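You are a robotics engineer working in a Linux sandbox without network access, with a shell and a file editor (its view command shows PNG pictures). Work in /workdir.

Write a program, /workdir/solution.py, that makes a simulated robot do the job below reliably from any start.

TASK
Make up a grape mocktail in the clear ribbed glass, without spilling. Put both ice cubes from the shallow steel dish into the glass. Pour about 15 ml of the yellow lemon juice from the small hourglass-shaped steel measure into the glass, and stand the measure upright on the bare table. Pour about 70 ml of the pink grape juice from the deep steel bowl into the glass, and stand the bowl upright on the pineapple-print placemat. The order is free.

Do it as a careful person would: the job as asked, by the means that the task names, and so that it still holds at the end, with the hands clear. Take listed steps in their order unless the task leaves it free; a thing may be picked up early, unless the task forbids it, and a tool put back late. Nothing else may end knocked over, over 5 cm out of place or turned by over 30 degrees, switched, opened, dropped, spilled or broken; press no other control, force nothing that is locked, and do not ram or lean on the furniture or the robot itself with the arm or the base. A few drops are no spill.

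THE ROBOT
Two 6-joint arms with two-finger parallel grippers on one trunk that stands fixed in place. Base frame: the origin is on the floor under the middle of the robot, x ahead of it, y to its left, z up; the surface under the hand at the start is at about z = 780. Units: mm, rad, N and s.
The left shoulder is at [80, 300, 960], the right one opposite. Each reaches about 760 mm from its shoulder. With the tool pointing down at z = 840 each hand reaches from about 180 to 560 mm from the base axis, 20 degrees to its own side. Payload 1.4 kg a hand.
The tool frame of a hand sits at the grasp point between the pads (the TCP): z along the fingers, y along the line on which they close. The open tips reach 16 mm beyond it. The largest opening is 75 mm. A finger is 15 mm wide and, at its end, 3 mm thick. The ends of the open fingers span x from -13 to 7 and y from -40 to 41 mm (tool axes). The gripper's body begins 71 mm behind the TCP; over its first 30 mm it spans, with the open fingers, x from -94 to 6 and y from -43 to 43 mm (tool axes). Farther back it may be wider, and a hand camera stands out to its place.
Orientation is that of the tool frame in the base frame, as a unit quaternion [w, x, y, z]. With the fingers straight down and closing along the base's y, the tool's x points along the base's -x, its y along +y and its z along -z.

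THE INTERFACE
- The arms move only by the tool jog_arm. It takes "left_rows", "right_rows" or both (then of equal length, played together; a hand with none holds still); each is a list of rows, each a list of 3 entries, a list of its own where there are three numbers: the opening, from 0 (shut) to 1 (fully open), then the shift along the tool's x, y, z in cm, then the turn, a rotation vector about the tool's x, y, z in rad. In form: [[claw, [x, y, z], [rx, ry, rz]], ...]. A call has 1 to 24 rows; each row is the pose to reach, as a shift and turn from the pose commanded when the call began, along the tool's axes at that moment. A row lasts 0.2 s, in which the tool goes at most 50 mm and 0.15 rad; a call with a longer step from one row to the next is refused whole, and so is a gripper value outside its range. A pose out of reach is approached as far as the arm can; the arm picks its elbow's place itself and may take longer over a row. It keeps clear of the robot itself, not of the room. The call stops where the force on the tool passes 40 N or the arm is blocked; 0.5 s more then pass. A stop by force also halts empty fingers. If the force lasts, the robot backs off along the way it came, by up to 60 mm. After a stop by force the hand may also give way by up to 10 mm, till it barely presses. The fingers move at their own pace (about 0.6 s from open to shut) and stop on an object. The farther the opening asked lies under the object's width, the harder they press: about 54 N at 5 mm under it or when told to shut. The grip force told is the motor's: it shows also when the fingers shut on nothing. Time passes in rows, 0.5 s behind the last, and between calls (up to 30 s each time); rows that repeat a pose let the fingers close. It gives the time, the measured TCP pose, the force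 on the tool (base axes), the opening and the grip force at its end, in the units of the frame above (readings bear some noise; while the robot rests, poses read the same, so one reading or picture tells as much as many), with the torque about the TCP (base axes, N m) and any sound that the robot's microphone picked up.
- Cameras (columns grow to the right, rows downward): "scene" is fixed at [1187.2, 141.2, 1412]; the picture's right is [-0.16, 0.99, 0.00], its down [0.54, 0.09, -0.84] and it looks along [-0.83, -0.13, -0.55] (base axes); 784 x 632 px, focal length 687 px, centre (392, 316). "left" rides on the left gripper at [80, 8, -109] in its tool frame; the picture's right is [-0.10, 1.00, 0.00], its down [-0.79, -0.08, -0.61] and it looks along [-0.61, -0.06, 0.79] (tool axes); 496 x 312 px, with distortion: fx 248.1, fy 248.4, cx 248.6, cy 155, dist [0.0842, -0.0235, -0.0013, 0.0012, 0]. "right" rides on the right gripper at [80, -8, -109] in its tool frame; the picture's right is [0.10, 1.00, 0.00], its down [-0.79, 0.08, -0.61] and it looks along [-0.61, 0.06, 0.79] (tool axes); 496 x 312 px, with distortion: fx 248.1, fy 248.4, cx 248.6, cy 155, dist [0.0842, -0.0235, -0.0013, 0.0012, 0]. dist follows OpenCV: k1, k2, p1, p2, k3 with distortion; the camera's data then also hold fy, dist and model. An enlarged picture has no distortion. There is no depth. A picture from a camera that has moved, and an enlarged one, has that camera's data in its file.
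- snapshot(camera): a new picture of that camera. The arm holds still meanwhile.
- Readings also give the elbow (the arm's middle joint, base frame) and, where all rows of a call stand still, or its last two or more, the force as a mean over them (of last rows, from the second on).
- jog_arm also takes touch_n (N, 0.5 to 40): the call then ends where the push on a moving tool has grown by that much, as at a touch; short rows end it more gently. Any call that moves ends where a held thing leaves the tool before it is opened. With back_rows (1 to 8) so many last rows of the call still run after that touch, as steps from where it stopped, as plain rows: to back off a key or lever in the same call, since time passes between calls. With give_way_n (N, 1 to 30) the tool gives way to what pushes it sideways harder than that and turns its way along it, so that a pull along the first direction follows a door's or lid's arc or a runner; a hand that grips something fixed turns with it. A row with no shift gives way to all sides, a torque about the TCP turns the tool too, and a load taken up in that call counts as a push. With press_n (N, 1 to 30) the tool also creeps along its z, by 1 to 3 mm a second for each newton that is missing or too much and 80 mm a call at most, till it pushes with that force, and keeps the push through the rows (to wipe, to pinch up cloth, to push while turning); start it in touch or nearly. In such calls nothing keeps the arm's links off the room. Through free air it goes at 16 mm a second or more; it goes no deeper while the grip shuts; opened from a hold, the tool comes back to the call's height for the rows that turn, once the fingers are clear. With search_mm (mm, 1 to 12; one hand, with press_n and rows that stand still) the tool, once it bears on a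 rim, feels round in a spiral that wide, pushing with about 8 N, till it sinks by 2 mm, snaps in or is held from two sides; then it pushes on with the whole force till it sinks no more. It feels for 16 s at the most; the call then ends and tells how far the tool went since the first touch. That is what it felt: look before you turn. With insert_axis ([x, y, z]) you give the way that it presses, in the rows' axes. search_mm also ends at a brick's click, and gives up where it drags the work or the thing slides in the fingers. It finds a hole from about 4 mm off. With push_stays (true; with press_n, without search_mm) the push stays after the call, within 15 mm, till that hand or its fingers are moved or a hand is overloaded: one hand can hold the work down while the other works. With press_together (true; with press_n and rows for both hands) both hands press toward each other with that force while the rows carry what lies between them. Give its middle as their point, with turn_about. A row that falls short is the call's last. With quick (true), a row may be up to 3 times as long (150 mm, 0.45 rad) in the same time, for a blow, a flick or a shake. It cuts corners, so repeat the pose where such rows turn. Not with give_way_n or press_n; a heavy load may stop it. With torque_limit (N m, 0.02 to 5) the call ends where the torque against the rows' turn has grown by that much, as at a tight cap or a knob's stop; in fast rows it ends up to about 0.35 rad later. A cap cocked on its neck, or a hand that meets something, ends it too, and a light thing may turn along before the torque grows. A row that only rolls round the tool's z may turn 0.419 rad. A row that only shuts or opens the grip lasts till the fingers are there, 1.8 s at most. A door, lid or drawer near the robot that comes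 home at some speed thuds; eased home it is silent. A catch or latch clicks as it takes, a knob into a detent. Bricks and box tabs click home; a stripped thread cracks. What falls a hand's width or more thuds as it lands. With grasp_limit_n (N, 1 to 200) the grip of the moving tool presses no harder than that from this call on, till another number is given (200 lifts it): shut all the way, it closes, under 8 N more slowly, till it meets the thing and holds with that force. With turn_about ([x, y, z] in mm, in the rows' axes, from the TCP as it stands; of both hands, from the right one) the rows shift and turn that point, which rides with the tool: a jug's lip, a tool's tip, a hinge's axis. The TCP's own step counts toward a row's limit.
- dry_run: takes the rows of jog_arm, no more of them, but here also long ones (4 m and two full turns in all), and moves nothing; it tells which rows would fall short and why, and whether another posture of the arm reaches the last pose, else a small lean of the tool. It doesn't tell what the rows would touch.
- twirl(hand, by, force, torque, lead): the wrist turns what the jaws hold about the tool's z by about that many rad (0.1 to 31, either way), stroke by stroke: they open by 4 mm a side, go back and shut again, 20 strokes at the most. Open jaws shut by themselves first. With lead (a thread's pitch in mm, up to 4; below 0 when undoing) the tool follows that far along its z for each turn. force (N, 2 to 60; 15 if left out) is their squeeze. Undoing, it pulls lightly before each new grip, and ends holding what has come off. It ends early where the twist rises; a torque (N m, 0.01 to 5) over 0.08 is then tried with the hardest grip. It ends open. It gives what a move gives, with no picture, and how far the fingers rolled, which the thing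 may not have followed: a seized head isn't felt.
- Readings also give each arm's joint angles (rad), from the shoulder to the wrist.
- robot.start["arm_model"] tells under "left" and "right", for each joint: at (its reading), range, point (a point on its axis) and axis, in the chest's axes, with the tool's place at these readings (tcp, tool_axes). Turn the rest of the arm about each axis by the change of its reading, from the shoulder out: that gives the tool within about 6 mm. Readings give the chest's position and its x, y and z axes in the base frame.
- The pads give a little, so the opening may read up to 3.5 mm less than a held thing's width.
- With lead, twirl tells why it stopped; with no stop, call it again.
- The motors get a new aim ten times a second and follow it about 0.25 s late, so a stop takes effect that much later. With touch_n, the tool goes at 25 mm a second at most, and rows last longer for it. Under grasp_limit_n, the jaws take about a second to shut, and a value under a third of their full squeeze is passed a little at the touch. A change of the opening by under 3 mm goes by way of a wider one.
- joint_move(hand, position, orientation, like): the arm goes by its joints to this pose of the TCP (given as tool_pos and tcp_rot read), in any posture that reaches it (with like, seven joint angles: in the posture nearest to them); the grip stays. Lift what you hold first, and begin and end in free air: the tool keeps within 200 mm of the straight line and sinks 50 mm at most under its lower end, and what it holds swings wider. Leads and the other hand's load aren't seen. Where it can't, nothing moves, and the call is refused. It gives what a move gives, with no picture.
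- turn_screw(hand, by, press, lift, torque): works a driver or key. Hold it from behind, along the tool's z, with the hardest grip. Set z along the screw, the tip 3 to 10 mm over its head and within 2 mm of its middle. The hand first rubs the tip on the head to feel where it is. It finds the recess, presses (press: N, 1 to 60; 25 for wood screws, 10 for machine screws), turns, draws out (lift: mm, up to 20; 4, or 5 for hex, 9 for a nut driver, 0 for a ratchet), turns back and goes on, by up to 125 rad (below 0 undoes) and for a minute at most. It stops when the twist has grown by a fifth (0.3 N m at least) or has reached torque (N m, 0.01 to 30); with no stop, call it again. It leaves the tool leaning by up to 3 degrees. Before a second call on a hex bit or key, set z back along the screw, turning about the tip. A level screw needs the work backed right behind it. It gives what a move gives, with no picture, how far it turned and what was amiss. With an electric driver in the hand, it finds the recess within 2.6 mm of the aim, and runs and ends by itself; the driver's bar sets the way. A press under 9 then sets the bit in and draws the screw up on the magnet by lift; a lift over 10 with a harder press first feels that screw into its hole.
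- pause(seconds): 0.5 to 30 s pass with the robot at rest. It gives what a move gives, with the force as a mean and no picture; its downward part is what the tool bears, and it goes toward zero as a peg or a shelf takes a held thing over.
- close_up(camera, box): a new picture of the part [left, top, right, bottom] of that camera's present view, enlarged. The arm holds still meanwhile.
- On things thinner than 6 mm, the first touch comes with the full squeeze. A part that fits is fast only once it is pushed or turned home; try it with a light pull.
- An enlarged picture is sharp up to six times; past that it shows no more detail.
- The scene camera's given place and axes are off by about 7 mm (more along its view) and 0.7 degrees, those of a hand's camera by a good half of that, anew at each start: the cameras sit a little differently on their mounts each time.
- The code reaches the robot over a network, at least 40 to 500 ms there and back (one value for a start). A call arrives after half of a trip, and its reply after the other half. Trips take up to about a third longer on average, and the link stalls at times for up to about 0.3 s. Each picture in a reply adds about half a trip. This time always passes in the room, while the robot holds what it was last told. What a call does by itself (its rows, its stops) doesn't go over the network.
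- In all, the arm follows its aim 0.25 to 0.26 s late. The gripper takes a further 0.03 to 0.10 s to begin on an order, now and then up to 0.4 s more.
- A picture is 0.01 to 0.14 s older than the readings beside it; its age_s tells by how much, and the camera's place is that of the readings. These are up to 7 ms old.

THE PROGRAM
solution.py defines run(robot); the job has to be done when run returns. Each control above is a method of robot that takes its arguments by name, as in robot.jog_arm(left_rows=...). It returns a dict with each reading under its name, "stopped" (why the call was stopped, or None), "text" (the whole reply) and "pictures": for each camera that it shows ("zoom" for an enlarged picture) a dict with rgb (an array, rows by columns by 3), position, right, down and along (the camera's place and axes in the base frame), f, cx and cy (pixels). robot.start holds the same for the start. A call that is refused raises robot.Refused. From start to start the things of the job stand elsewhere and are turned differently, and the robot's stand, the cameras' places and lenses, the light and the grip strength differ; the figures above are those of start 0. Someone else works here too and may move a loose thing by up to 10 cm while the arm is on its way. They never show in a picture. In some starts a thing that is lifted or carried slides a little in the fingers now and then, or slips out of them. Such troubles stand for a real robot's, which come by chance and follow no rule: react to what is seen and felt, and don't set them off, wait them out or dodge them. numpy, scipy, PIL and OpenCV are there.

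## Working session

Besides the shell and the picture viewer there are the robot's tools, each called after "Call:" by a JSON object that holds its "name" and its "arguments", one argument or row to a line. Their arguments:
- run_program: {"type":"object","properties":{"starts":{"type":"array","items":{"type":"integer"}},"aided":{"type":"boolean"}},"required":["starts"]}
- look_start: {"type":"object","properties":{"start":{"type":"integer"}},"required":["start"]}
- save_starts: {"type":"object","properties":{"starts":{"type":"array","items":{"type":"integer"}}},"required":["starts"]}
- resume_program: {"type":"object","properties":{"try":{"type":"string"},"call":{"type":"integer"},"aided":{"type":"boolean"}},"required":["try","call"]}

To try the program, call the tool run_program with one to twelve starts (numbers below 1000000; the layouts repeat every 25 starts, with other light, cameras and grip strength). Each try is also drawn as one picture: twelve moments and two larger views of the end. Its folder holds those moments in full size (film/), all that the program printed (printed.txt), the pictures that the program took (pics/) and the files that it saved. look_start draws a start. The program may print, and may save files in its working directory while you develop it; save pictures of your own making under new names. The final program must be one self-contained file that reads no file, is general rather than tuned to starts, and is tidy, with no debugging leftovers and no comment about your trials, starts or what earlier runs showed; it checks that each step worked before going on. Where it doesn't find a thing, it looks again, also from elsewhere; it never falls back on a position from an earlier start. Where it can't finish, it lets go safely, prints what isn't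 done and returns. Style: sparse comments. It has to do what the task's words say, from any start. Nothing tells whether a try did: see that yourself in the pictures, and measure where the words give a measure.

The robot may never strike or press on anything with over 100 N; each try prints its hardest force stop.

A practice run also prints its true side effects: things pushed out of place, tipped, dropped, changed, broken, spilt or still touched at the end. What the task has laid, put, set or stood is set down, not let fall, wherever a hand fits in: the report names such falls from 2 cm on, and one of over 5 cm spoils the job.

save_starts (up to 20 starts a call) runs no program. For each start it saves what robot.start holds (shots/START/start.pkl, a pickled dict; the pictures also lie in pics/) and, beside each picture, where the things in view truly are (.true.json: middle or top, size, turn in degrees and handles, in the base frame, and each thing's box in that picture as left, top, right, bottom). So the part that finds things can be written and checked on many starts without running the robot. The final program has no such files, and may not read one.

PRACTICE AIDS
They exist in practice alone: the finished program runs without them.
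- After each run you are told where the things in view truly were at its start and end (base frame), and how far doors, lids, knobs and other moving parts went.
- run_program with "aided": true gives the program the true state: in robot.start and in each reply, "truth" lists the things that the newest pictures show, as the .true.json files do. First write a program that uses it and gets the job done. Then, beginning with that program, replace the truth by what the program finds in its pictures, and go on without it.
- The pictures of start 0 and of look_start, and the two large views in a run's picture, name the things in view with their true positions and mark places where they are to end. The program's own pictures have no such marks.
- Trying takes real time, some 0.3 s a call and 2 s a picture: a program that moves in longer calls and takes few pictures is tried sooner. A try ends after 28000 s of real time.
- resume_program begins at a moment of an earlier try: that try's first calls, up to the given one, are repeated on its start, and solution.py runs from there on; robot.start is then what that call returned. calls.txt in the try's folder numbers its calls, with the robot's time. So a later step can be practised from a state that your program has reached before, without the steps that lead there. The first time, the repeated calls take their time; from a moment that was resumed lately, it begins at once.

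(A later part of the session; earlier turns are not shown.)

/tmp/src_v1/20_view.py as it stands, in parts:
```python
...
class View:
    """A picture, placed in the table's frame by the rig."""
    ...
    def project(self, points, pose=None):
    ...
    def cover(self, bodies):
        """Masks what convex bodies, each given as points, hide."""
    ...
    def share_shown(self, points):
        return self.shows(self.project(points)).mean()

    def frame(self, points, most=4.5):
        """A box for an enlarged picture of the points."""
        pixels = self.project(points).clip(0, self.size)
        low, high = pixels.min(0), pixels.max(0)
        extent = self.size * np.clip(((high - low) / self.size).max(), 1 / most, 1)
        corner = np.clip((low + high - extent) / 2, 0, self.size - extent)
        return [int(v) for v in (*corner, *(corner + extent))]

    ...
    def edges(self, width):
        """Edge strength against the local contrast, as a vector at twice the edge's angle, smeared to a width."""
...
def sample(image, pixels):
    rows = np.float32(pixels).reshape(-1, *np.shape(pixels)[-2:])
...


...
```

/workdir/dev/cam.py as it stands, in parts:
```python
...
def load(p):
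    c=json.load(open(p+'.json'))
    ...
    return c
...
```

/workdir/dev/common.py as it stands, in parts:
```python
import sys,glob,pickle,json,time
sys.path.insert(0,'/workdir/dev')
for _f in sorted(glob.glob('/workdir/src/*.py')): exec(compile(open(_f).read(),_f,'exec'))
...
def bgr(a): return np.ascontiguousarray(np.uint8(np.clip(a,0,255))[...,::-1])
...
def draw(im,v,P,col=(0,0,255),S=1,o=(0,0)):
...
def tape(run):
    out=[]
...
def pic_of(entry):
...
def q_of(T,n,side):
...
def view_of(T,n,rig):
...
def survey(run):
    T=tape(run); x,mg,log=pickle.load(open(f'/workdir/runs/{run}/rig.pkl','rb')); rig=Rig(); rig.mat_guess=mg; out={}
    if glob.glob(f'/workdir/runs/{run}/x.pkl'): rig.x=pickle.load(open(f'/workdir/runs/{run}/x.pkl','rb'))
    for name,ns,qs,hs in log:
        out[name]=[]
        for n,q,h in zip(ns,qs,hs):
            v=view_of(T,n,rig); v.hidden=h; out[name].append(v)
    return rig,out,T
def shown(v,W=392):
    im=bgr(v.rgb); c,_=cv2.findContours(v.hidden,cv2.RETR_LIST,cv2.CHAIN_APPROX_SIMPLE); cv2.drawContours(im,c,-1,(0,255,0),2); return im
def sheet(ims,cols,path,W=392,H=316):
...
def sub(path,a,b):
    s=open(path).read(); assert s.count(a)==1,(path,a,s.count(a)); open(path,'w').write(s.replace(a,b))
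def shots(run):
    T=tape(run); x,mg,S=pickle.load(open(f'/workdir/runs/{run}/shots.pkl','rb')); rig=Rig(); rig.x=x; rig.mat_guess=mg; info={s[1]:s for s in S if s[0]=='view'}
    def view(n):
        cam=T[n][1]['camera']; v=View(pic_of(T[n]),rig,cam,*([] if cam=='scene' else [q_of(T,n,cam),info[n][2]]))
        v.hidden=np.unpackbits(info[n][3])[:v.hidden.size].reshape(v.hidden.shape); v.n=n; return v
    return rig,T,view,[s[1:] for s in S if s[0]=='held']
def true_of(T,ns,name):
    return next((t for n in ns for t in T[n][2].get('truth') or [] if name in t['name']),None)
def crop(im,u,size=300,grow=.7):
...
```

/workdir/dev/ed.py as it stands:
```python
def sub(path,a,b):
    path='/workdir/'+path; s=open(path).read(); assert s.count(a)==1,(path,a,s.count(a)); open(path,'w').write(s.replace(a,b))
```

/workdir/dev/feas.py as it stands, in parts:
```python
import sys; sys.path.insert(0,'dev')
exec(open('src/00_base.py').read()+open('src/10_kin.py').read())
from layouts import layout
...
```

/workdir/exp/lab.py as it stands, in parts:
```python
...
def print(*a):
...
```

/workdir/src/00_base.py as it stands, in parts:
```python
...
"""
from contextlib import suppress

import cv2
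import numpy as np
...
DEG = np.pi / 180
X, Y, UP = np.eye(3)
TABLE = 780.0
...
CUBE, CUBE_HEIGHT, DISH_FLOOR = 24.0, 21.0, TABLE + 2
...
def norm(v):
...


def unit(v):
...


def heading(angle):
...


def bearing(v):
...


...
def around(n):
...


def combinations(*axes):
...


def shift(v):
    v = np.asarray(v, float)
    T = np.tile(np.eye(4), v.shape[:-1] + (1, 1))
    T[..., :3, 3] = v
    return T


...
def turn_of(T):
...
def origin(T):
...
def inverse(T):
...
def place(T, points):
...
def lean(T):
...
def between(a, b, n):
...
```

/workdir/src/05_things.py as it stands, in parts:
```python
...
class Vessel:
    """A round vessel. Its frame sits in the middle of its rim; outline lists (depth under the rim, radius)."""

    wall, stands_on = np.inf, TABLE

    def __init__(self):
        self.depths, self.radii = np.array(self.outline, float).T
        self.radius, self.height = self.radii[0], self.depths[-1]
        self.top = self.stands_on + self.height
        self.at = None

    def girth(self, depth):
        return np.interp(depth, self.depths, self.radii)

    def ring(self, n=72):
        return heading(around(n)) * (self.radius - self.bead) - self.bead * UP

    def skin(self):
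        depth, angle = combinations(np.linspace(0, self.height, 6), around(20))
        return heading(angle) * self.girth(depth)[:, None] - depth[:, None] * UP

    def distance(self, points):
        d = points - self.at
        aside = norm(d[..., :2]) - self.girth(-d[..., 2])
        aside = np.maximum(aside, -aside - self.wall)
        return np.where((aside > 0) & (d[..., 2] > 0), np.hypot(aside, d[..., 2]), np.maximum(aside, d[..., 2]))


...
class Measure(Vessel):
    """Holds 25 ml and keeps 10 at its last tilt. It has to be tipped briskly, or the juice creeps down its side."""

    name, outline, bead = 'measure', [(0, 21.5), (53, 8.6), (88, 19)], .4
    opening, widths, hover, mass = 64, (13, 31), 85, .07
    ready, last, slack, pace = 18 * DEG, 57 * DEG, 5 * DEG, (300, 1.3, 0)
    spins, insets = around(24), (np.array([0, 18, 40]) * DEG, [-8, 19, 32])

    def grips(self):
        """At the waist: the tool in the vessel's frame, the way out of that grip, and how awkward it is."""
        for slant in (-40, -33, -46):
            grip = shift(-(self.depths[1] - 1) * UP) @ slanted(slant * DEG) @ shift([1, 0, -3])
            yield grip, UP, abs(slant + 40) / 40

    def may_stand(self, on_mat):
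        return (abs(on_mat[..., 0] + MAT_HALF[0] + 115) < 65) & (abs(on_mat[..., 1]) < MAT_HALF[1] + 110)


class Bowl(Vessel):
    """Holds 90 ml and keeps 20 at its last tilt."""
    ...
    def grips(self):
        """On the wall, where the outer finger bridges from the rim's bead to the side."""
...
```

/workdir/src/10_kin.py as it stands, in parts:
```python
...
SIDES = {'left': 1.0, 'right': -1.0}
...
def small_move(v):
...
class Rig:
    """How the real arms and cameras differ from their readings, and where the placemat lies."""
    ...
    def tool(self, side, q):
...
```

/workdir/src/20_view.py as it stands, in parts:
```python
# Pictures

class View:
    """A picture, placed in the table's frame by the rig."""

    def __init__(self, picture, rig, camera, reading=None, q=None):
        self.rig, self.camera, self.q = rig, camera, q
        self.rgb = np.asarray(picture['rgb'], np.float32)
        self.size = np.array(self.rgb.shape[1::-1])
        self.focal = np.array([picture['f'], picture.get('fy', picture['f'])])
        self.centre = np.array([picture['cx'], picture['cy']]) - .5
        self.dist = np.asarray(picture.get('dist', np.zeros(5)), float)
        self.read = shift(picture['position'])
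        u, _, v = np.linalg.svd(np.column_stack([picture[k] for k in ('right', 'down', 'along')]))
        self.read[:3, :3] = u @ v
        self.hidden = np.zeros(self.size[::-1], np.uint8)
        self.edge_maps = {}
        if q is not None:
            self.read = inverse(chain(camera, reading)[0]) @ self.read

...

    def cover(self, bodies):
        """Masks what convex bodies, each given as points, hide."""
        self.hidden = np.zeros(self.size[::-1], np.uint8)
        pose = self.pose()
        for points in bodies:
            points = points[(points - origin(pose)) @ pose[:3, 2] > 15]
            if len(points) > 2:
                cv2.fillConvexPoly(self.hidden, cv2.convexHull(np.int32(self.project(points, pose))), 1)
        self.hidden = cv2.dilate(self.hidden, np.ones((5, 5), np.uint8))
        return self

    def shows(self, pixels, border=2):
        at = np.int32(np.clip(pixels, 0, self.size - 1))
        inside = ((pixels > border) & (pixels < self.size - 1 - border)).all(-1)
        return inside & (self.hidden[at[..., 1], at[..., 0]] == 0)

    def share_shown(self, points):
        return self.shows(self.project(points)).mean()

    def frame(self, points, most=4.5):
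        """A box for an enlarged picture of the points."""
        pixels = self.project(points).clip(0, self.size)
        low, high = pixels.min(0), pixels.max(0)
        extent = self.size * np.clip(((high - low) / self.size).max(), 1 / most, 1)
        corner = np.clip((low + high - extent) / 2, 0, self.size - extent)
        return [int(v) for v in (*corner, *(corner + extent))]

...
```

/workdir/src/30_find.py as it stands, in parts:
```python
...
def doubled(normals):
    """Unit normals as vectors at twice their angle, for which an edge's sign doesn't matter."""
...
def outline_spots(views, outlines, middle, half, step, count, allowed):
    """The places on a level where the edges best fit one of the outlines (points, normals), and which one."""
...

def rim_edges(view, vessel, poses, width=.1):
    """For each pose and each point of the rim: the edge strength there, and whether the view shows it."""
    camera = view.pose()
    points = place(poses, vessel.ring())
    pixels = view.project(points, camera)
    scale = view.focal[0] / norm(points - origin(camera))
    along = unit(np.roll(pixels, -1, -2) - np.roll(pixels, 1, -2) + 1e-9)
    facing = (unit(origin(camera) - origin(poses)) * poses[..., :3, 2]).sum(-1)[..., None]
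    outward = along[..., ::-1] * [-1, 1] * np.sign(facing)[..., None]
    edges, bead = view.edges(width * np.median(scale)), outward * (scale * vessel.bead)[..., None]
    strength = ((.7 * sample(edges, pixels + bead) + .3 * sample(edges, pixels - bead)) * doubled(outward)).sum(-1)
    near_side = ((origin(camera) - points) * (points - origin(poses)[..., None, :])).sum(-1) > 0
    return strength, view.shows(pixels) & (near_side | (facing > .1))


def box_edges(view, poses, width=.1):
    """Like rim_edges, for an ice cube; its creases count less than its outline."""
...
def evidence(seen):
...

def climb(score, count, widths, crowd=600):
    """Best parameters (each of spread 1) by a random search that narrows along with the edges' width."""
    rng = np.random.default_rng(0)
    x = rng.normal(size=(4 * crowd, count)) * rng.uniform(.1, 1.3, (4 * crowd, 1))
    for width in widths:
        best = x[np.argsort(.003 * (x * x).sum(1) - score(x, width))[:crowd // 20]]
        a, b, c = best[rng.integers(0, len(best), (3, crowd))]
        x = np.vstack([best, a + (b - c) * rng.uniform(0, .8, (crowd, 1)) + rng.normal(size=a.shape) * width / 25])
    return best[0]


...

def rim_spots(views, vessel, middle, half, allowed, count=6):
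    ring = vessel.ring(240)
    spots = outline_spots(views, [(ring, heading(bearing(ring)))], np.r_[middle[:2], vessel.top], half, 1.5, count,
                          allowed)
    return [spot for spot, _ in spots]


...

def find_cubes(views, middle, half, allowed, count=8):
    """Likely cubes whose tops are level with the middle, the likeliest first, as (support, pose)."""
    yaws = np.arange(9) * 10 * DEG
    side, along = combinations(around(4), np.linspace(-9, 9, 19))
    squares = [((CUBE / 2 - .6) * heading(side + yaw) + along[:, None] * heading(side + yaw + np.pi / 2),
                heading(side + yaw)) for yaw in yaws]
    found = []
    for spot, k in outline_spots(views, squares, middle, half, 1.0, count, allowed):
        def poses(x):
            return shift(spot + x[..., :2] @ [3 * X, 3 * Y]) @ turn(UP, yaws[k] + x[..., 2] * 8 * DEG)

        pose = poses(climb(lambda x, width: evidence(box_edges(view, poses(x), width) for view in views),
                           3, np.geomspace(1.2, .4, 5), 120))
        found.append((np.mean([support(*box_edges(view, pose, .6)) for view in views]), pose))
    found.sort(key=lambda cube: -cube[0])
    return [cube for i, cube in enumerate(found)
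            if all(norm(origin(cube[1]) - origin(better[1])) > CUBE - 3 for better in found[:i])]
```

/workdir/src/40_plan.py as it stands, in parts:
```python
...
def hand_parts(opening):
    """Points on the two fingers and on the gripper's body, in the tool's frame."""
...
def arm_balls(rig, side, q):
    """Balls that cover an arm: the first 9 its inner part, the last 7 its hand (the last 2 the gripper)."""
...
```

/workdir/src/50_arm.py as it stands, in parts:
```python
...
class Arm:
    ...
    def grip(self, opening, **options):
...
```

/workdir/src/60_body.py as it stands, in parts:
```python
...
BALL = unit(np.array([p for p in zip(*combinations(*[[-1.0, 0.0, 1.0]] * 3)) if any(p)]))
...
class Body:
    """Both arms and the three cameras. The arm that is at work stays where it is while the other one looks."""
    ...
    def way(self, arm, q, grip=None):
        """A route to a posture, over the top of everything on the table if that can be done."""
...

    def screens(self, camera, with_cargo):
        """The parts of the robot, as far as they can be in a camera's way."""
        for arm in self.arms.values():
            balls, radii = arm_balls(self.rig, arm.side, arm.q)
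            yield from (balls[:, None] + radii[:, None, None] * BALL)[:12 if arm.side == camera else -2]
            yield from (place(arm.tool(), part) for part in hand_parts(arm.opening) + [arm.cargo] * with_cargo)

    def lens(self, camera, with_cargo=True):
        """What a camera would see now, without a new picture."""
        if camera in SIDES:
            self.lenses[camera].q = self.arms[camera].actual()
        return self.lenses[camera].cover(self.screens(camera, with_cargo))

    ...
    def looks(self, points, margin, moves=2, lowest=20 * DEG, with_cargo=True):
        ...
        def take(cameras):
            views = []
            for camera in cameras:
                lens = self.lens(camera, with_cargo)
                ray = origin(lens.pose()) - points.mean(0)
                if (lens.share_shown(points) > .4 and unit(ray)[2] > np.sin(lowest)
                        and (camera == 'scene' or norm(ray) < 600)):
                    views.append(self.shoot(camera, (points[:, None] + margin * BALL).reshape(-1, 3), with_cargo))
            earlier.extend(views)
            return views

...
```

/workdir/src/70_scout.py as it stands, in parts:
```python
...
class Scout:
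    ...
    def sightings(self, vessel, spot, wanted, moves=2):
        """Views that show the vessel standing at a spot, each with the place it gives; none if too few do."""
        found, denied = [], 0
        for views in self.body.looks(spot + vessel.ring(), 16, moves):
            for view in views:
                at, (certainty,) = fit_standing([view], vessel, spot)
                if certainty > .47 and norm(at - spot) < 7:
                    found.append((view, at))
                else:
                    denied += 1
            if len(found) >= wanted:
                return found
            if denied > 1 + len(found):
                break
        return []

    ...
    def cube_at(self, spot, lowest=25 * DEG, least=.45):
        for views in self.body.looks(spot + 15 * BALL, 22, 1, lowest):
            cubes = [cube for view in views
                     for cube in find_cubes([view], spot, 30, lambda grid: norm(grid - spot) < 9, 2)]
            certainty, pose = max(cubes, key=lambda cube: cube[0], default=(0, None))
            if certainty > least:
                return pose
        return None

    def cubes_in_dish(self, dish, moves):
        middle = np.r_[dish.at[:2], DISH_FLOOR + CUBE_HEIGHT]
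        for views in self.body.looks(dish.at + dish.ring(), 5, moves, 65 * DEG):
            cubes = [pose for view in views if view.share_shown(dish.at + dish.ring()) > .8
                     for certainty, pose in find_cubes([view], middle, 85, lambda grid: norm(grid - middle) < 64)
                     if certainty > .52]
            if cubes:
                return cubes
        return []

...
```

View /workdir/view/a.png

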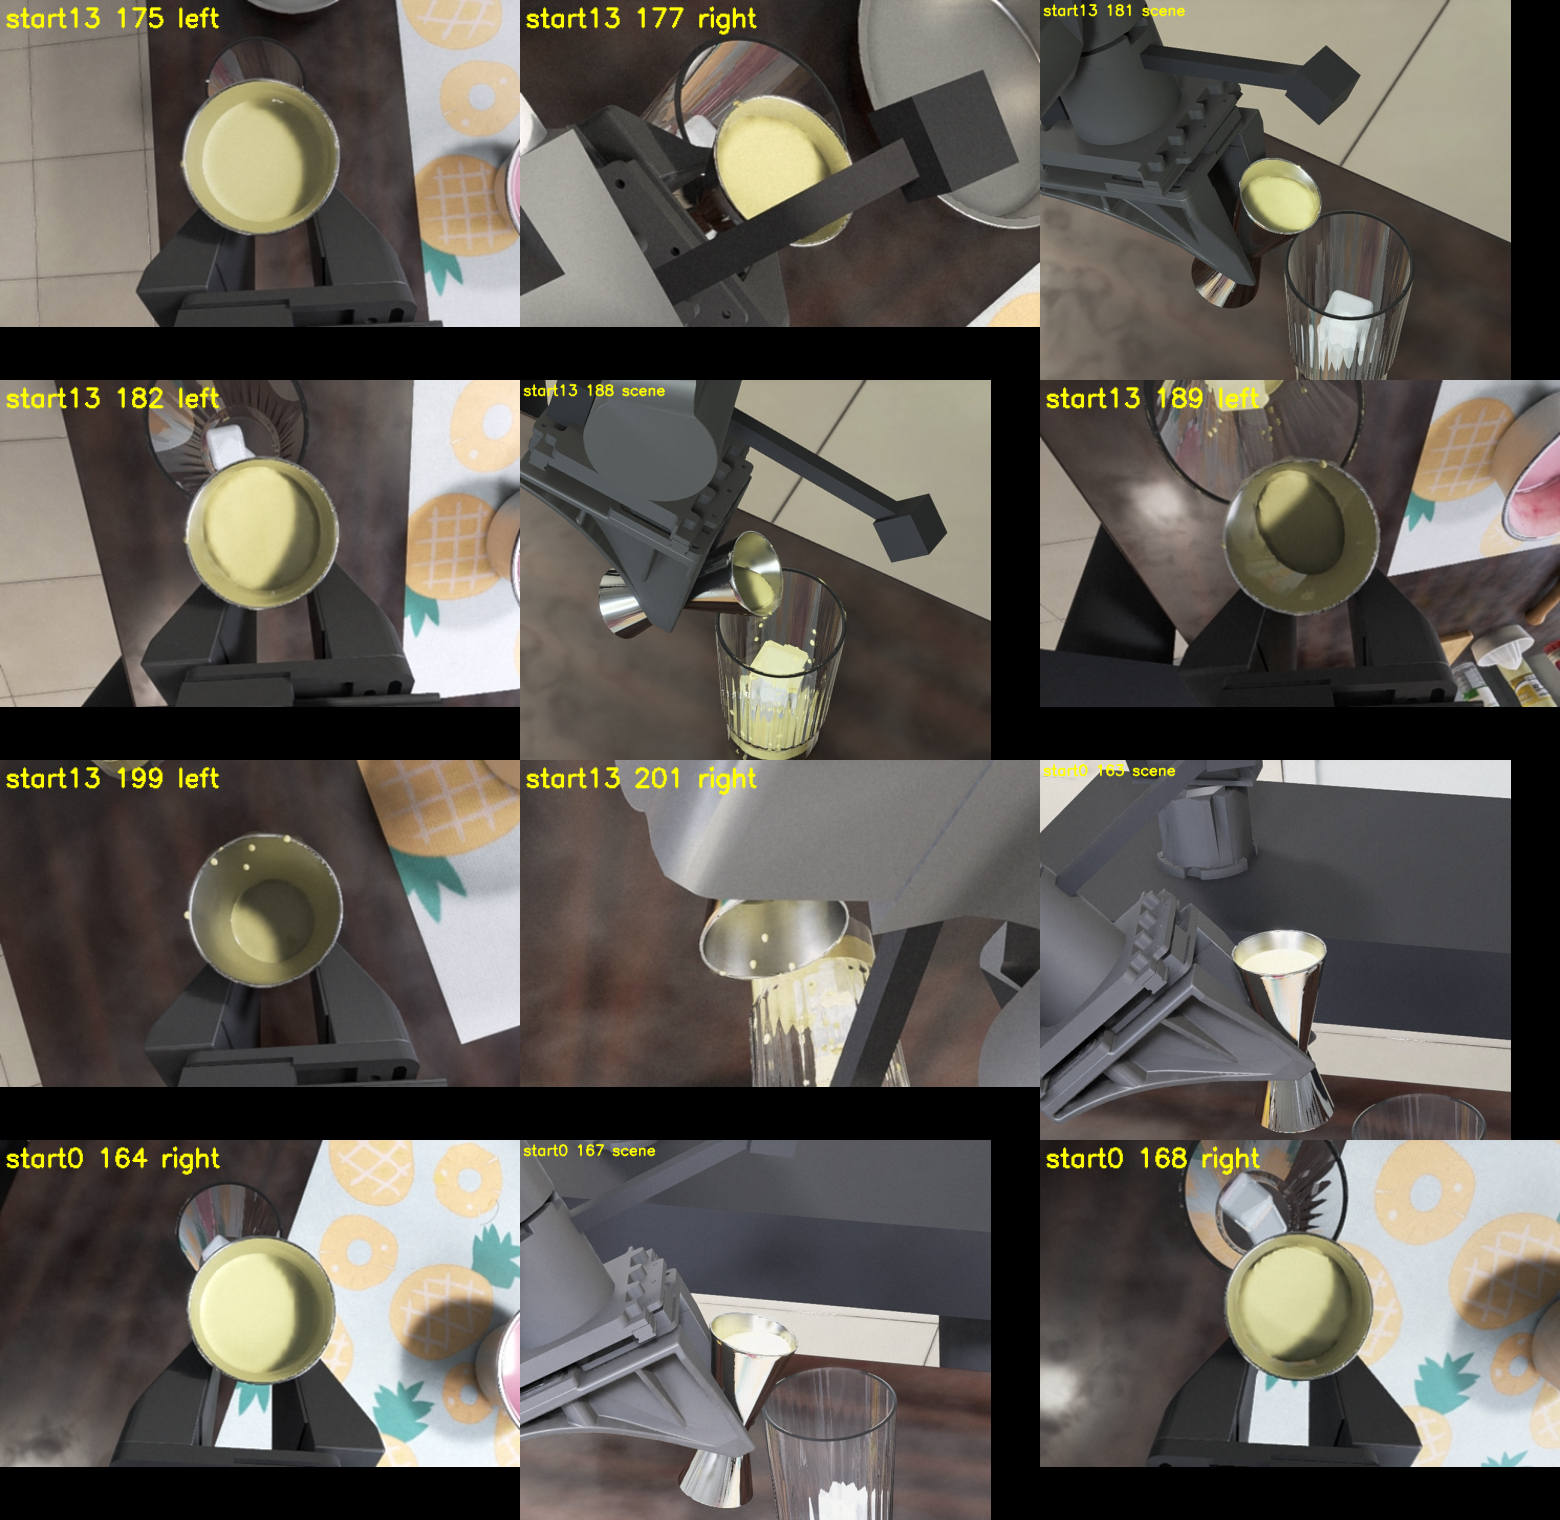

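```bash
cd /workdir && cp -r src src_017 && cat > /tmp/e1.py <<'EOF'
import sys,re; sys.path.insert(0,'/workdir/dev')
from ed import sub
def cut(path,a,b,new):
    path='/workdir/'+path; s=open(path).read(); i=s.index(a); j=s.index(b,i) if b else len(s); open(path,'w').write(s[:i]+new+s[j:])
sub('src/20_view.py',"""        self.hidden = np.zeros(self.size[::-1], np.uint8)
        self.edge_maps = {}""","""        self.free = np.full(self.size[::-1], FAR, np.float32)
        self.edge_maps = {}""")
cut('src/20_view.py','    def cover(self','    def frame(','''    def cover(self, bodies):
        """Notes how far each pixel sees before it meets one of some convex bodies, each given as points."""
        pose = self.pose()
        ahead = (points[(points - origin(pose)) @ pose[:3, 2] > 15] for points in bodies)
        self.free[:] = FAR
        for distance, points in sorted(((norm(p.mean(0) - origin(pose)), p) for p in ahead if len(p) > 2),
                                       key=lambda body: -body[0]):
            cv2.fillConvexPoly(self.free, cv2.convexHull(np.int32(self.project(points, pose))), distance)
        self.free = cv2.erode(self.free, np.ones((5, 5), np.uint8))
        return self

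    def shows(self, pixels, border=2, distance=FAR):
        at = np.int32(np.clip(pixels, 0, self.size - 1))
        inside = ((pixels > border) & (pixels < self.size - 1 - border)).all(-1)
        return inside & (self.free[at[..., 1], at[..., 0]] >= distance)

    def sees(self, points):
        return self.shows(self.project(points), distance=norm(points - origin(self.pose())) + 5)

''')
sub('src/20_view.py','# Pictures\n','# Pictures\n\nFAR = 1e4\n\n')
sub('src/05_things.py','''    def skin(self):''','''    def rim(self, eye):
        """The rim's edges as seen by an eye in the vessel's frame: points, their directions and their weights."""
        ring = self.ring()
        along = np.cross(UP, unit(ring))
        bead = self.bead * unit(np.cross(along, eye - ring)) * np.sign(eye[2])
        shown = (((eye - ring) * ring).sum(1) > 0) | (unit(eye)[2] > .1)
        return joined((ring + bead, along, .7 * shown), (ring - bead, along, .3 * shown))

    def contour(self, eye):
        """Like rim, with the flanks and the foot as well."""
        depth, side = combinations(np.linspace(.12, .96, 30) * self.height, [-1, 1])
        girth, slope = self.girth(depth), self.girth(depth + .5) - self.girth(depth - .5)
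        cosine = (girth - slope * (eye[2] + depth)) / norm(eye[:2])
        out, foot = heading(bearing(eye) + side * np.arccos(cosine.clip(-1, 1))), heading(around(40))
        points, ways, shown = joined(
            (out * girth[:, None] - np.outer(depth, UP), out * slope[:, None] - UP, abs(cosine) < .8),
            (foot * self.radii[-1] - self.height * UP, np.cross(UP, foot), foot @ eye > 0))
        rays = points + between(3, 100, 30)[:, None, None] * unit(eye - points)
        blocked = (norm(rays[..., :2]) < np.interp(-rays[..., 2], self.depths, self.radii - 1, 0, 0)).any(0)
        return joined(self.rim(eye), (points, ways, self.flanks * (shown & ~blocked)))

    def shore(self, depth, eye):
        """Like rim, for the edge of a juice that stands at a depth under the rim."""
        out = heading(around(90))
        points = out * (self.girth(depth) - .8) - depth * UP
        in_mouth = points + (eye - points) * depth / (eye[2] + depth)
        return points, np.cross(UP, out), norm(in_mouth) < .9 * self.radius

    def skin(self):''')
sub('src/05_things.py',"    wall, stands_on = np.inf, TABLE\n","    wall, stands_on, flanks = np.inf, TABLE, 0.0\n")
sub('src/05_things.py',"name, outline, bead = 'measure', [(0, 21.5), (53, 8.6), (88, 19)], .4","name, outline, bead, flanks = 'measure', [(0, 21.5), (53, 8.6), (88, 19)], .4, 1.0")
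sub('src/00_base.py','''def shift(v):''','''def joined(*groups):
    return [np.concatenate(arrays) for arrays in zip(*groups)]


def shift(v):''')
cut('src/30_find.py','def rim_edges(','def climb(','''def cube_contour(eye):
    """Like Vessel.rim, from the middle of an ice cube's top; its creases count less than its outline."""
    first, a, b, along = combinations(np.arange(3), [-1, 1], [-1, 1], np.linspace(-.7, .7, 6))
    axes = np.eye(3)
    faces = a[:, None] * axes[(first + 1) % 3], b[:, None] * axes[(first + 2) % 3]
    points = (sum(faces) + along[:, None] * axes[first]) * (np.array([CUBE, CUBE, CUBE_HEIGHT]) / 2 - .6)
    points -= CUBE_HEIGHT / 2 * UP
    facing = sum(((eye - points) * face).sum(-1) > 0 for face in faces)
    return points, axes[first], np.take([0, 1, .3], facing) * norm(np.cross(unit(eye), axes[first]))


class Trace:
    """The edges that a view should show of a thing at or near a pose."""

    def __init__(self, view, contour, pose):
        self.view, self.camera, self.pose = view, view.pose(), pose
        eye = place(inverse(pose), origin(self.camera))
        self.points, ways, weights = contour(eye)
        self.weights = weights * view.sees(place(pose, self.points))
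        self.normals = unit(np.cross(ways, self.points - eye)) @ pose[:3, :3].T
        here, onward = view.project(place(pose, [self.points, self.points + ways / 10]))
        self.across, self.scale = -doubled(unit(onward - here + 1e-9)), view.focal[0] / norm(eye)

    def strength(self, poses, width):
        pixels = self.view.project(place(poses, self.points), self.camera)
        return (sample(self.view.edges(width * self.scale), pixels) * self.across).sum(-1)

    def support(self, width):
        return self.strength(self.pose, width) @ self.weights / max(self.weights.sum(), 14)


''')
cut('src/30_find.py','def climb(','def rim_spots(','''def climb(views, contour, poses, count, widths, crowd):
    """The parameters (each of spread 1) of the pose that fits best, by a search that narrows with the edges."""
    rng = np.random.default_rng(0)
    traces = [Trace(view, contour, poses(np.zeros(count))) for view in views]
    x = rng.normal(size=(4 * crowd, count)) * rng.uniform(.1, 1.3, (4 * crowd, 1))
    for width in widths:
        fit = sum(trace.strength(poses(x), width) @ trace.weights for trace in traces)
        best = x[np.argsort(.22 * (x * x).sum(1) - fit)[:crowd // 20]]
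        a, b, c = best[rng.integers(0, len(best), (3, crowd))]
        x = np.vstack([best, a + (b - c) * rng.uniform(0, .8, (crowd, 1)) + rng.normal(size=a.shape) * width / 25])
    return best[0]


def fit_standing(view, vessel, spot):
    """The rim's middle near a spot, and how well the view bears it out."""
    def poses(x):
        return shift(spot + x @ [4 * X, 4 * Y])

    pose = poses(climb([view], vessel.rim, poses, 2, np.geomspace(.8, .2, 4), 200))
    return origin(pose), Trace(view, vessel.rim, pose).support(.5)


def fit_held(views, vessel, tool, grip, reach):
    """The tool in the frame of the vessel that it holds, and the number of views that bear that out."""
    def poses(x):
        return tool @ inverse(grip) @ shift(origin(grip)) @ small_move(x @ slips) @ shift(-origin(grip))

    slips, traces = np.diag([1, 1, 1, .02, .02, 0])[:5], []
    rough = reach * climb(views, vessel.contour, lambda x: poses(reach * x), 5, np.geomspace(reach / 2, .6, 10), 600)
    for view in views:
        x = climb([view], vessel.contour, lambda x: poses(rough + 1.2 * x), 5, np.geomspace(.7, .1, 12), 400)
        trace = Trace(view, vessel.contour, poses(rough + 1.2 * x))
        if trace.support(.3) > .5:
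            traces.append((trace, np.sqrt(trace.weights) * (trace.strength(trace.pose, .3) > .3)))

    # Each camera may be placed a little wrongly, but the shape in its picture holds all the same.
    def misses(x):
        return np.concatenate([x[:5] / reach, x[5:] / 1.5] + [
            ((place(poses(x[:5]) - trace.pose, trace.points) + off) * trace.normals).sum(1) * weights / .5
            for off, (trace, weights) in zip(x[5:].reshape(-1, 3), traces)])

    x = least_squares(misses, np.r_[rough, np.zeros(3 * len(traces))], loss='soft_l1').x
    return inverse(poses(x[:5])) @ tool, len(traces)


def juice_depth(view, vessel, pose):
    depths = np.arange(4, vessel.height - 3, .5)
    return depths[np.argmax([Trace(view, partial(vessel.shore, depth), pose).support(.3) for depth in depths])]


''')
sub('src/30_find.py','''        pose = poses(climb(lambda x, width: evidence(box_edges(view, poses(x), width) for view in views),
                           3, np.geomspace(1.2, .4, 5), 120))
        found.append((np.mean([support(*box_edges(view, pose, .6)) for view in views]), pose))''','''        pose = poses(climb([view], cube_contour, poses, 3, np.geomspace(1.2, .4, 5), 120))
        found.append((Trace(view, cube_contour, pose).support(.6), pose))''')
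sub('src/30_find.py','def find_cubes(views,','def find_cubes(view,')
sub('src/30_find.py','outline_spots(views, squares','outline_spots([view], squares')
sub('src/00_base.py','from contextlib import suppress\n','from contextlib import suppress\nfrom functools import partial\n')
cut('src/60_body.py','    def screens(','    def lens(','''    def screens(self, camera, with_cargo):
        """The parts of the robot, as far as they can be in a camera's way."""
        for arm in self.arms.values():
            centres, radii = arm_balls(self.rig, arm.side, arm.q)
            balls = centres[:, None] + radii[:, None, None] * BALL
            *fingers, gripper = hand_parts(arm.opening)
            parts = [finger[i:i + 10] for finger in fingers for i in range(0, len(finger) - 5, 5)] + [gripper]
            yield from balls[:12] if arm.side == camera else [*balls[:-5], np.vstack(balls[-5:-2])]
            yield from (place(arm.tool(), part) for part in parts + [arm.cargo] * with_cargo)

''')
sub('src/60_body.py','lens.share_shown(points) > .4','lens.sees(points).mean() > .4')
s=open('/workdir/src/70_scout.py').read()
s=s.replace('find_cubes([view],','find_cubes(view,').replace('at, (certainty,) = fit_standing([view], vessel, spot)','at, certainty = fit_standing(view, vessel, spot)').replace('view.share_shown(dish.at + dish.ring())','view.sees(dish.at + dish.ring()).mean()')
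open('/workdir/src/70_scout.py','w').write(s)
EOF
python /tmp/e1.py && cat >> dev/ed.py <<'EOF'
def cut(path,a,b,new):
    path='/workdir/'+path; s=open(path).read(); i=s.index(a); j=s.index(b,i) if b else len(s); open(path,'w').write(s[:i]+new+s[j:])
EOF
python - <<'EOF'
import sys; sys.path.insert(0,'/workdir/dev')
from ed import *
cut('dev/common.py','def shots(run):','def true_of(','''class _A0: pass
def fake_body(T,n,rig):
    b=Body.__new__(Body); b.rig=rig; b.arms={}
    m=n
    while 'left_opening' not in T[m][2]: m-=1
    for s in SIDES:
        a=_A0(); a.side=s; a.q=q_of(T,n,s); a.opening=T[m][2][s+'_opening']; a.cargo=np.zeros((0,3)); a.tool=(lambda P:lambda:P)(rig.tool(s,a.q)); b.arms[s]=a
    return b
def shots(run):
    T=tape(run); x,mg,S=pickle.load(open(f'/workdir/runs/{run}/shots.pkl','rb')); rig=Rig(); rig.x=x; rig.mat_guess=mg; info={s[1]:s for s in S if s[0]=='view'}
    def view(n):
        cam=T[n][1]['camera']; v=View(pic_of(T[n]),rig,cam,*([] if cam=='scene' else [q_of(T,n,cam),info[n][2]]))
        v.cover(fake_body(T,n,rig).screens(cam,False)); v.n=n; return v
    return rig,T,view,[s[1:] for s in S if s[0]=='held']
''')
sub('dev/common.py','cv2.findContours(v.hidden,','cv2.findContours(np.uint8(v.free<FAR),')
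sub('dev/common.py',"v=view_of(T,n,rig); v.hidden=h;","v=view_of(T,n,rig); v.cover(fake_body(T,n,rig).screens(v.camera,False));")
EOF
cat > dev/t26.py <<'EOF'
from common import *
ims=[]; which=sys.argv[1]
for run in sys.argv[2:]:
    rig,T,view,H=shots(run)
    for ns,name,tool,grip,*_ in H:
        if name!=which: continue
        v=Measure() if name=='measure' else Bowl(); views=[view(n) for n in ns]; t=true_of(T,ns,name); line=f"{run} {ns} true {t and t['tilt']} prior {lean(tool@inverse(grip))/DEG:.1f}"
        if name=='measure':
            g0=min((g for g,_,_ in v.grips()),key=lambda g:norm(turn_of(inverse(g)@grip))); line+=f' nominal {lean(tool@inverse(g0))/DEG:.1f}'; grip=g0
        for reach in (6,2.5):
            t0=time.time(); g,c=fit_held(views,v,tool,grip,reach); P=tool@inverse(g); D=grip@inverse(g); line+=f' | {c} {lean(P)/DEG:.1f} d {origin(D).round(1)} {(turn_of(D)[:2]/DEG).round(1)}'
        for w in views:
            tr=Trace(w,v.contour,P); im=bgr(w.rgb); draw(im,w,place(P,tr.points[tr.weights>.5][::2])); ims.append(crop(im,w.project(place(P,v.skin())),390,.6))
        print(line,f'{time.time()-t0:.1f}s')
sheet(ims[:20],5,'view/a.png',320,320)
EOF
OMP_NUM_THREADS=1 python dev/t26.py measure 017_start13 017_start0 017_start5
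```

```text
017_start13 [175, 177] true 1 prior 0.7 nominal 0.7 | 2 3.4 d [ 0.5 -0.7  1.2] [-1.3 -3.1] | 2 1.4 d [ 0.2 -0.6  0.9] [-0.6 -0.9] 0.5s
017_start13 [181, 182] true 19 prior 17.9 nominal 19.1 | 2 19.6 d [ 0.2 -0.1  1.1] [-0.1 -0.6] | 2 19.6 d [ 0.1 -0.2  0.8] [-0.  -0.5] 0.5s
017_start13 [188, 189] true 54 prior 57.1 nominal 59.5 | 2 54.5 d [ 6.3 -1.   1.2] [0.9 5.5] | 2 54.5 d [ 6.1 -0.9  1. ] [0.9 5.5] 0.5s
017_start13 [199, 201] true 3 prior 0.2 nominal 0.9 | 1 2.5 d [-1.  -1.2  0. ] [ 0.  -1.9] | 1 2.0 d [-1. -1. -0.] [ 0.2 -1.3] 0.5s
017_start0 [163, 164] true 0 prior 0.6 nominal 0.6 | 2 0.5 d [-0.7  1.1  0.1] [-0.2 -0.7] | 2 0.2 d [-0.6  1.   0.1] [ 0.  -0.5] 0.5s
017_start0 [167, 168] true 17 prior 18.0 nominal 16.8 | 2 17.0 d [-0.   0.6 -1.1] [-0.1 -0.2] | 2 17.0 d [-0.   0.6 -0.8] [-0.1 -0.2] 0.5s
017_start0 [175, 176] true 56 prior 56.7 nominal 56.1 | 2 56.6 d [ 0.8  0.  -1.9] [ 0.7 -0.3] | 2 56.4 d [ 0.6 -0.  -1.8] [ 0.4 -0.2] 0.6s
017_start0 [258, 259] true 1 prior 0.4 nominal 0.4 | 2 1.1 d [-0.8  1.1  0. ] [-0.  -1.3] | 2 1.2 d [-0.8  1.  -0. ] [-0.1 -1.4] 0.5s
017_start0 [262, 263] true 29 prior 29.4 nominal 28.0 | 2 28.8 d [-1.3  0.6 -0.3] [ 0.2 -1. ] | 2 28.6 d [-1.4  0.9 -0.1] [-0.3 -1.1] 0.5s
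017_start0 [271, 272] true 57 prior 56.0 nominal 56.3 | 2 56.9 d [-0.7  1.  -1.2] [-0.4 -1.3] | 2 56.3 d [-0.6  1.5 -0.9] [-1.  -1.1] 0.5s
017_start5 [175, 176] true 1 prior 0.1 nominal 0.1 | 2 0.8 d [ 3.1 -0.3  2.3] [ 0.7 -0.4] | 2 0.8 d [ 2.8 -0.4  2. ] [ 0.8 -0.4] 0.6s
```

View /workdir/view/a.png

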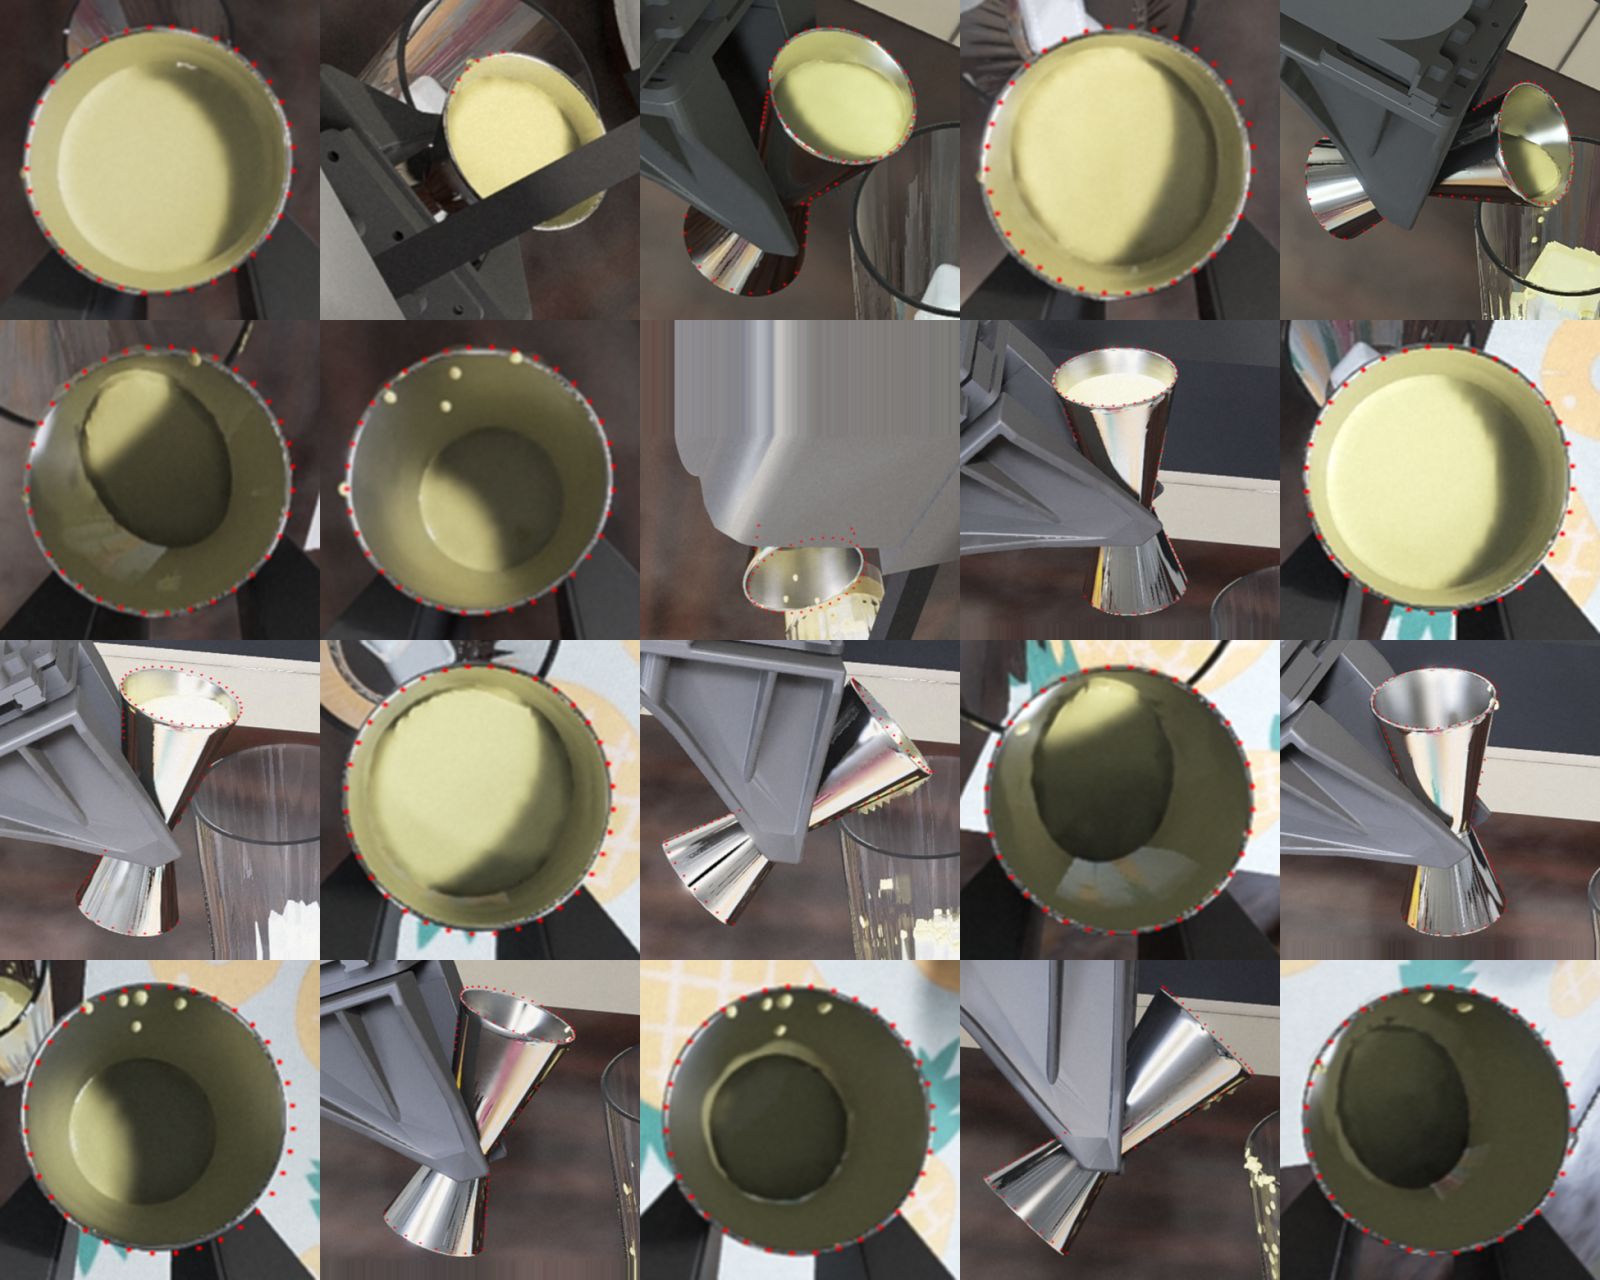

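```bash
cd /workdir && python - <<'EOF'
import sys; sys.path.insert(0,'/workdir/dev')
from ed import *
sub('src/30_find.py','''    x = least_squares(misses, np.r_[rough, np.zeros(3 * len(traces))], loss='soft_l1').x
    return inverse(poses(x[:5])) @ tool, len(traces)''','''    fit = least_squares(misses, np.r_[rough, np.zeros(3 * len(traces))], loss='soft_l1')
    doubts = np.sqrt(np.diag(inverse(fit.jac.T @ fit.jac + 1e-6 * np.eye(len(fit.x)))))
    return inverse(poses(fit.x[:5])) @ tool, doubts[:5]''')
sub('dev/t26.py',"for reach in (6,2.5):","for w in views: line+=f' {w.camera[0]}{fit_held([w],v,tool,grip,4)[1]}'\n        for reach in (4,):")
EOF
OMP_NUM_THREADS=1 python dev/t26.py measure 017_start13 017_start0 017_start5 | cut -c5-;  OMP_NUM_THREADS=1 python dev/t26.py bowl 017_start13 017_start5 | cut -c5-
```

```text
start13 [175, 177] true 1 prior 0.7 nominal 0.7 l[1.99 1.89 1.49 1.59 1.68] r[3.   2.41 4.09 2.03 1.88] | [1.87 1.6  1.44 1.39 1.64] 2.6 d [ 0.4 -0.7  1. ] [-1.2 -2.2] 0.5s
start13 [181, 182] true 19 prior 17.9 nominal 19.1 s[1.43 1.74 2.07 0.14 0.09] l[1.98 1.94 1.5  1.71 1.74] | [1.17 1.23 1.42 0.13 0.1 ] 19.6 d [ 0.2 -0.2  0.9] [-0.  -0.5] 0.5s
start13 [188, 189] true 54 prior 57.1 nominal 59.5 s[1.83 1.89 1.79 0.17 0.13] l[2.42 2.39 1.46 2.36 2.54] | [1.11 1.16 1.14 0.17 0.13] 54.4 d [ 6.2 -0.8  1.2] [0.8 5.5] 0.5s
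start13 [199, 201] true 3 prior 0.2 nominal 0.9 l[1.91 1.92 1.45 1.69 1.65] r[2.09 1.7  1.76 0.39 0.55] | [1.89 1.91 1.46 1.64 1.62] 2.2 d [-1.  -1.1 -0. ] [ 0.1 -1.6] 0.5s
start0 [163, 164] true 0 prior 0.6 nominal 0.6 s[1.43 2.06 1.65 0.18 0.1 ] r[2.37 2.35 1.45 2.37 2.37] | [1.05 1.16 1.08 0.2  0.11] 0.1 d [-0.6  0.8 -0. ] [ 0.2 -0.5] 0.5s
start0 [167, 168] true 17 prior 18.0 nominal 16.8 s[1.42 1.94 1.56 0.2  0.1 ] r[2.19 2.26 1.45 2.22 2.14] | [1.09 1.22 1.19 0.19 0.11] 17.0 d [-0.   0.5 -1.1] [-0.  -0.2] 0.6s
start0 [175, 176] true 56 prior 56.7 nominal 56.1 s[1.58 2.53 1.53 0.63 0.23] r[2.16 2.13 1.47 2.06 2.07] | [1.18 1.32 1.19 0.5  0.2 ] 56.9 d [ 0.4  0.  -2. ] [ 0.4 -0.7] 0.5s
start0 [258, 259] true 1 prior 0.4 nominal 0.4 s[1.47 1.98 1.63 0.17 0.11] r[2.27 2.2  1.45 2.17 2.2 ] | [1.08 1.59 1.09 0.17 0.11] 1.2 d [-0.8  1.2  0. ] [-0.1 -1.4] 0.6s
start0 [262, 263] true 29 prior 29.4 nominal 28.0 s[1.43 1.92 1.46 0.22 0.1 ] r[2.17 2.14 1.46 2.08 2.08] | [1.04 1.34 1.12 0.21 0.1 ] 28.7 d [-1.3  0.9 -0.1] [-0. -1.] 0.6s
start0 [271, 272] true 57 prior 56.0 nominal 56.3 s[1.43 1.93 1.45 0.68 0.17] r[2.06 2.06 1.46 1.93 1.93] | [1.1  1.32 1.16 0.61 0.16] 56.9 d [-0.6  1.  -1.2] [-0.4 -1.2] 0.5s
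start5 [175, 176] true 1 prior 0.1 nominal 0.1 s[1.69 2.06 1.88 0.18 0.13] l[2.29 2.22 1.51 2.21 2.23] | [1.1  1.15 1.15 0.18 0.13] 0.8 d [ 3.  -0.3  2.2] [ 0.7 -0.5] 0.5s
start13 [239, 240] true 1 prior 0.5 s[1.53 1.65 1.66 0.18 0.19] r[1.48 1.59 1.45 0.11 0.15] | [1.13 1.17 1.11 0.09 0.11] 0.1 d [-0.6 -4.  -0.7] [0.6 0. ] 0.5s
start13 [243, 244] true 30 prior 29.9 s[1.54 1.45 1.72 0.35 0.41] r[1.6  1.68 1.5  0.13 0.17] | [1.33 1.14 1.15 0.11 0.15] 29.9 d [ 0.5 -1.6 -0.7] [0. 0.] 0.5s
start13 [250, 251] true 57 prior 56.2 s[1.52 1.57 1.84 0.23 0.25] r[1.47 1.49 1.46 0.11 0.15] | [1.41 1.29 1.24 0.11 0.15] 56.9 d [ 1.   0.7 -1.7] [-0.6 -0.4] 0.5s
start13 [264, 265] true 1 prior 0.6 s[1.48 1.52 1.75 0.31 0.34] r[1.48 1.54 1.49 0.11 0.15] | [1.11 1.13 1.12 0.1  0.14] 0.5 d [1.2 2.2 2.3] [0.4 0. ] 0.6s
start5 [206, 207] true 2 prior 0.1 s[1.51 2.05 1.59 0.1  0.12] l[3.1  3.74 1.69 1.05 0.59] | [1.34 1.95 1.41 0.1  0.11] 2.1 d [ 0.8 -1.2  2.9] [1.5 1.5] 0.6s
start5 [206, 207, 209] true 2 prior 0.1 s[1.51 2.05 1.59 0.1  0.12] l[3.1  3.74 1.69 1.05 0.59] r[1.71 1.45 2.36 0.43 0.44] | [1.02 1.2  1.09 0.09 0.11] 2.0 d [ 0.5 -1.5  2.7] [1.4 1.6] 0.8s
start5 [213, 214] true 31 prior 30.6 s[1.43 2.15 1.82 0.12 0.14] l[2.4  3.73 1.7  1.04 0.62] | [1.29 1.98 1.42 0.12 0.13] 31.1 d [ 1.3 -0.6  2.5] [-0.1 -0.5] 0.5s
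start5 [213, 214, 216] true 31 prior 30.6 s[1.43 2.15 1.82 0.12 0.14] l[2.4  3.73 1.7  1.04 0.62] r[3.38 2.15 1.57 0.13 0.13] | [1.25 1.39 1.12 0.09 0.09] 31.3 d [ 1.2 -0.6  2.2] [-0.1 -0.7] 0.8s
start5 [223, 224] true 56 prior 56.3 s[1.54 2.44 1.82 0.12 0.13] l[2.93 3.67 1.61 0.89 0.55] | [1.61 2.18 1.35 0.12 0.12] 56.5 d [1.5 0.8 0.3] [-0.1 -0.2] 0.5s
start5 [223, 224, 226] true 56 prior 56.3 s[1.54 2.44 1.82 0.12 0.13] l[2.93 3.67 1.61 0.89 0.55] r[2.08 1.46 1.64 0.3  0.81] | [1.21 1.37 1.06 0.1  0.12] 56.4 d [ 1.1 -0.6 -0.8] [-0.1 -0.2] 0.7s
start5 [233, 234] true 1 prior 1.0 s[1.57 1.46 1.57 0.16 0.2 ] l[2.62 3.76 1.82 1.2  0.76] | [1.37 1.43 1.11 0.16 0.18] 1.5 d [0.  0.7 0.5] [0.3 0.3] 0.5s
start5 [233, 234, 236] true 1 prior 1.0 s[1.57 1.46 1.57 0.16 0.2 ] l[2.62 3.76 1.82 1.2  0.76] r[1.75 1.58 2.11 0.33 0.29] | [1.14 1.12 0.99 0.14 0.15] 1.4 d [0.8 0.  0.6] [0.1 0.4] 0.8s
```

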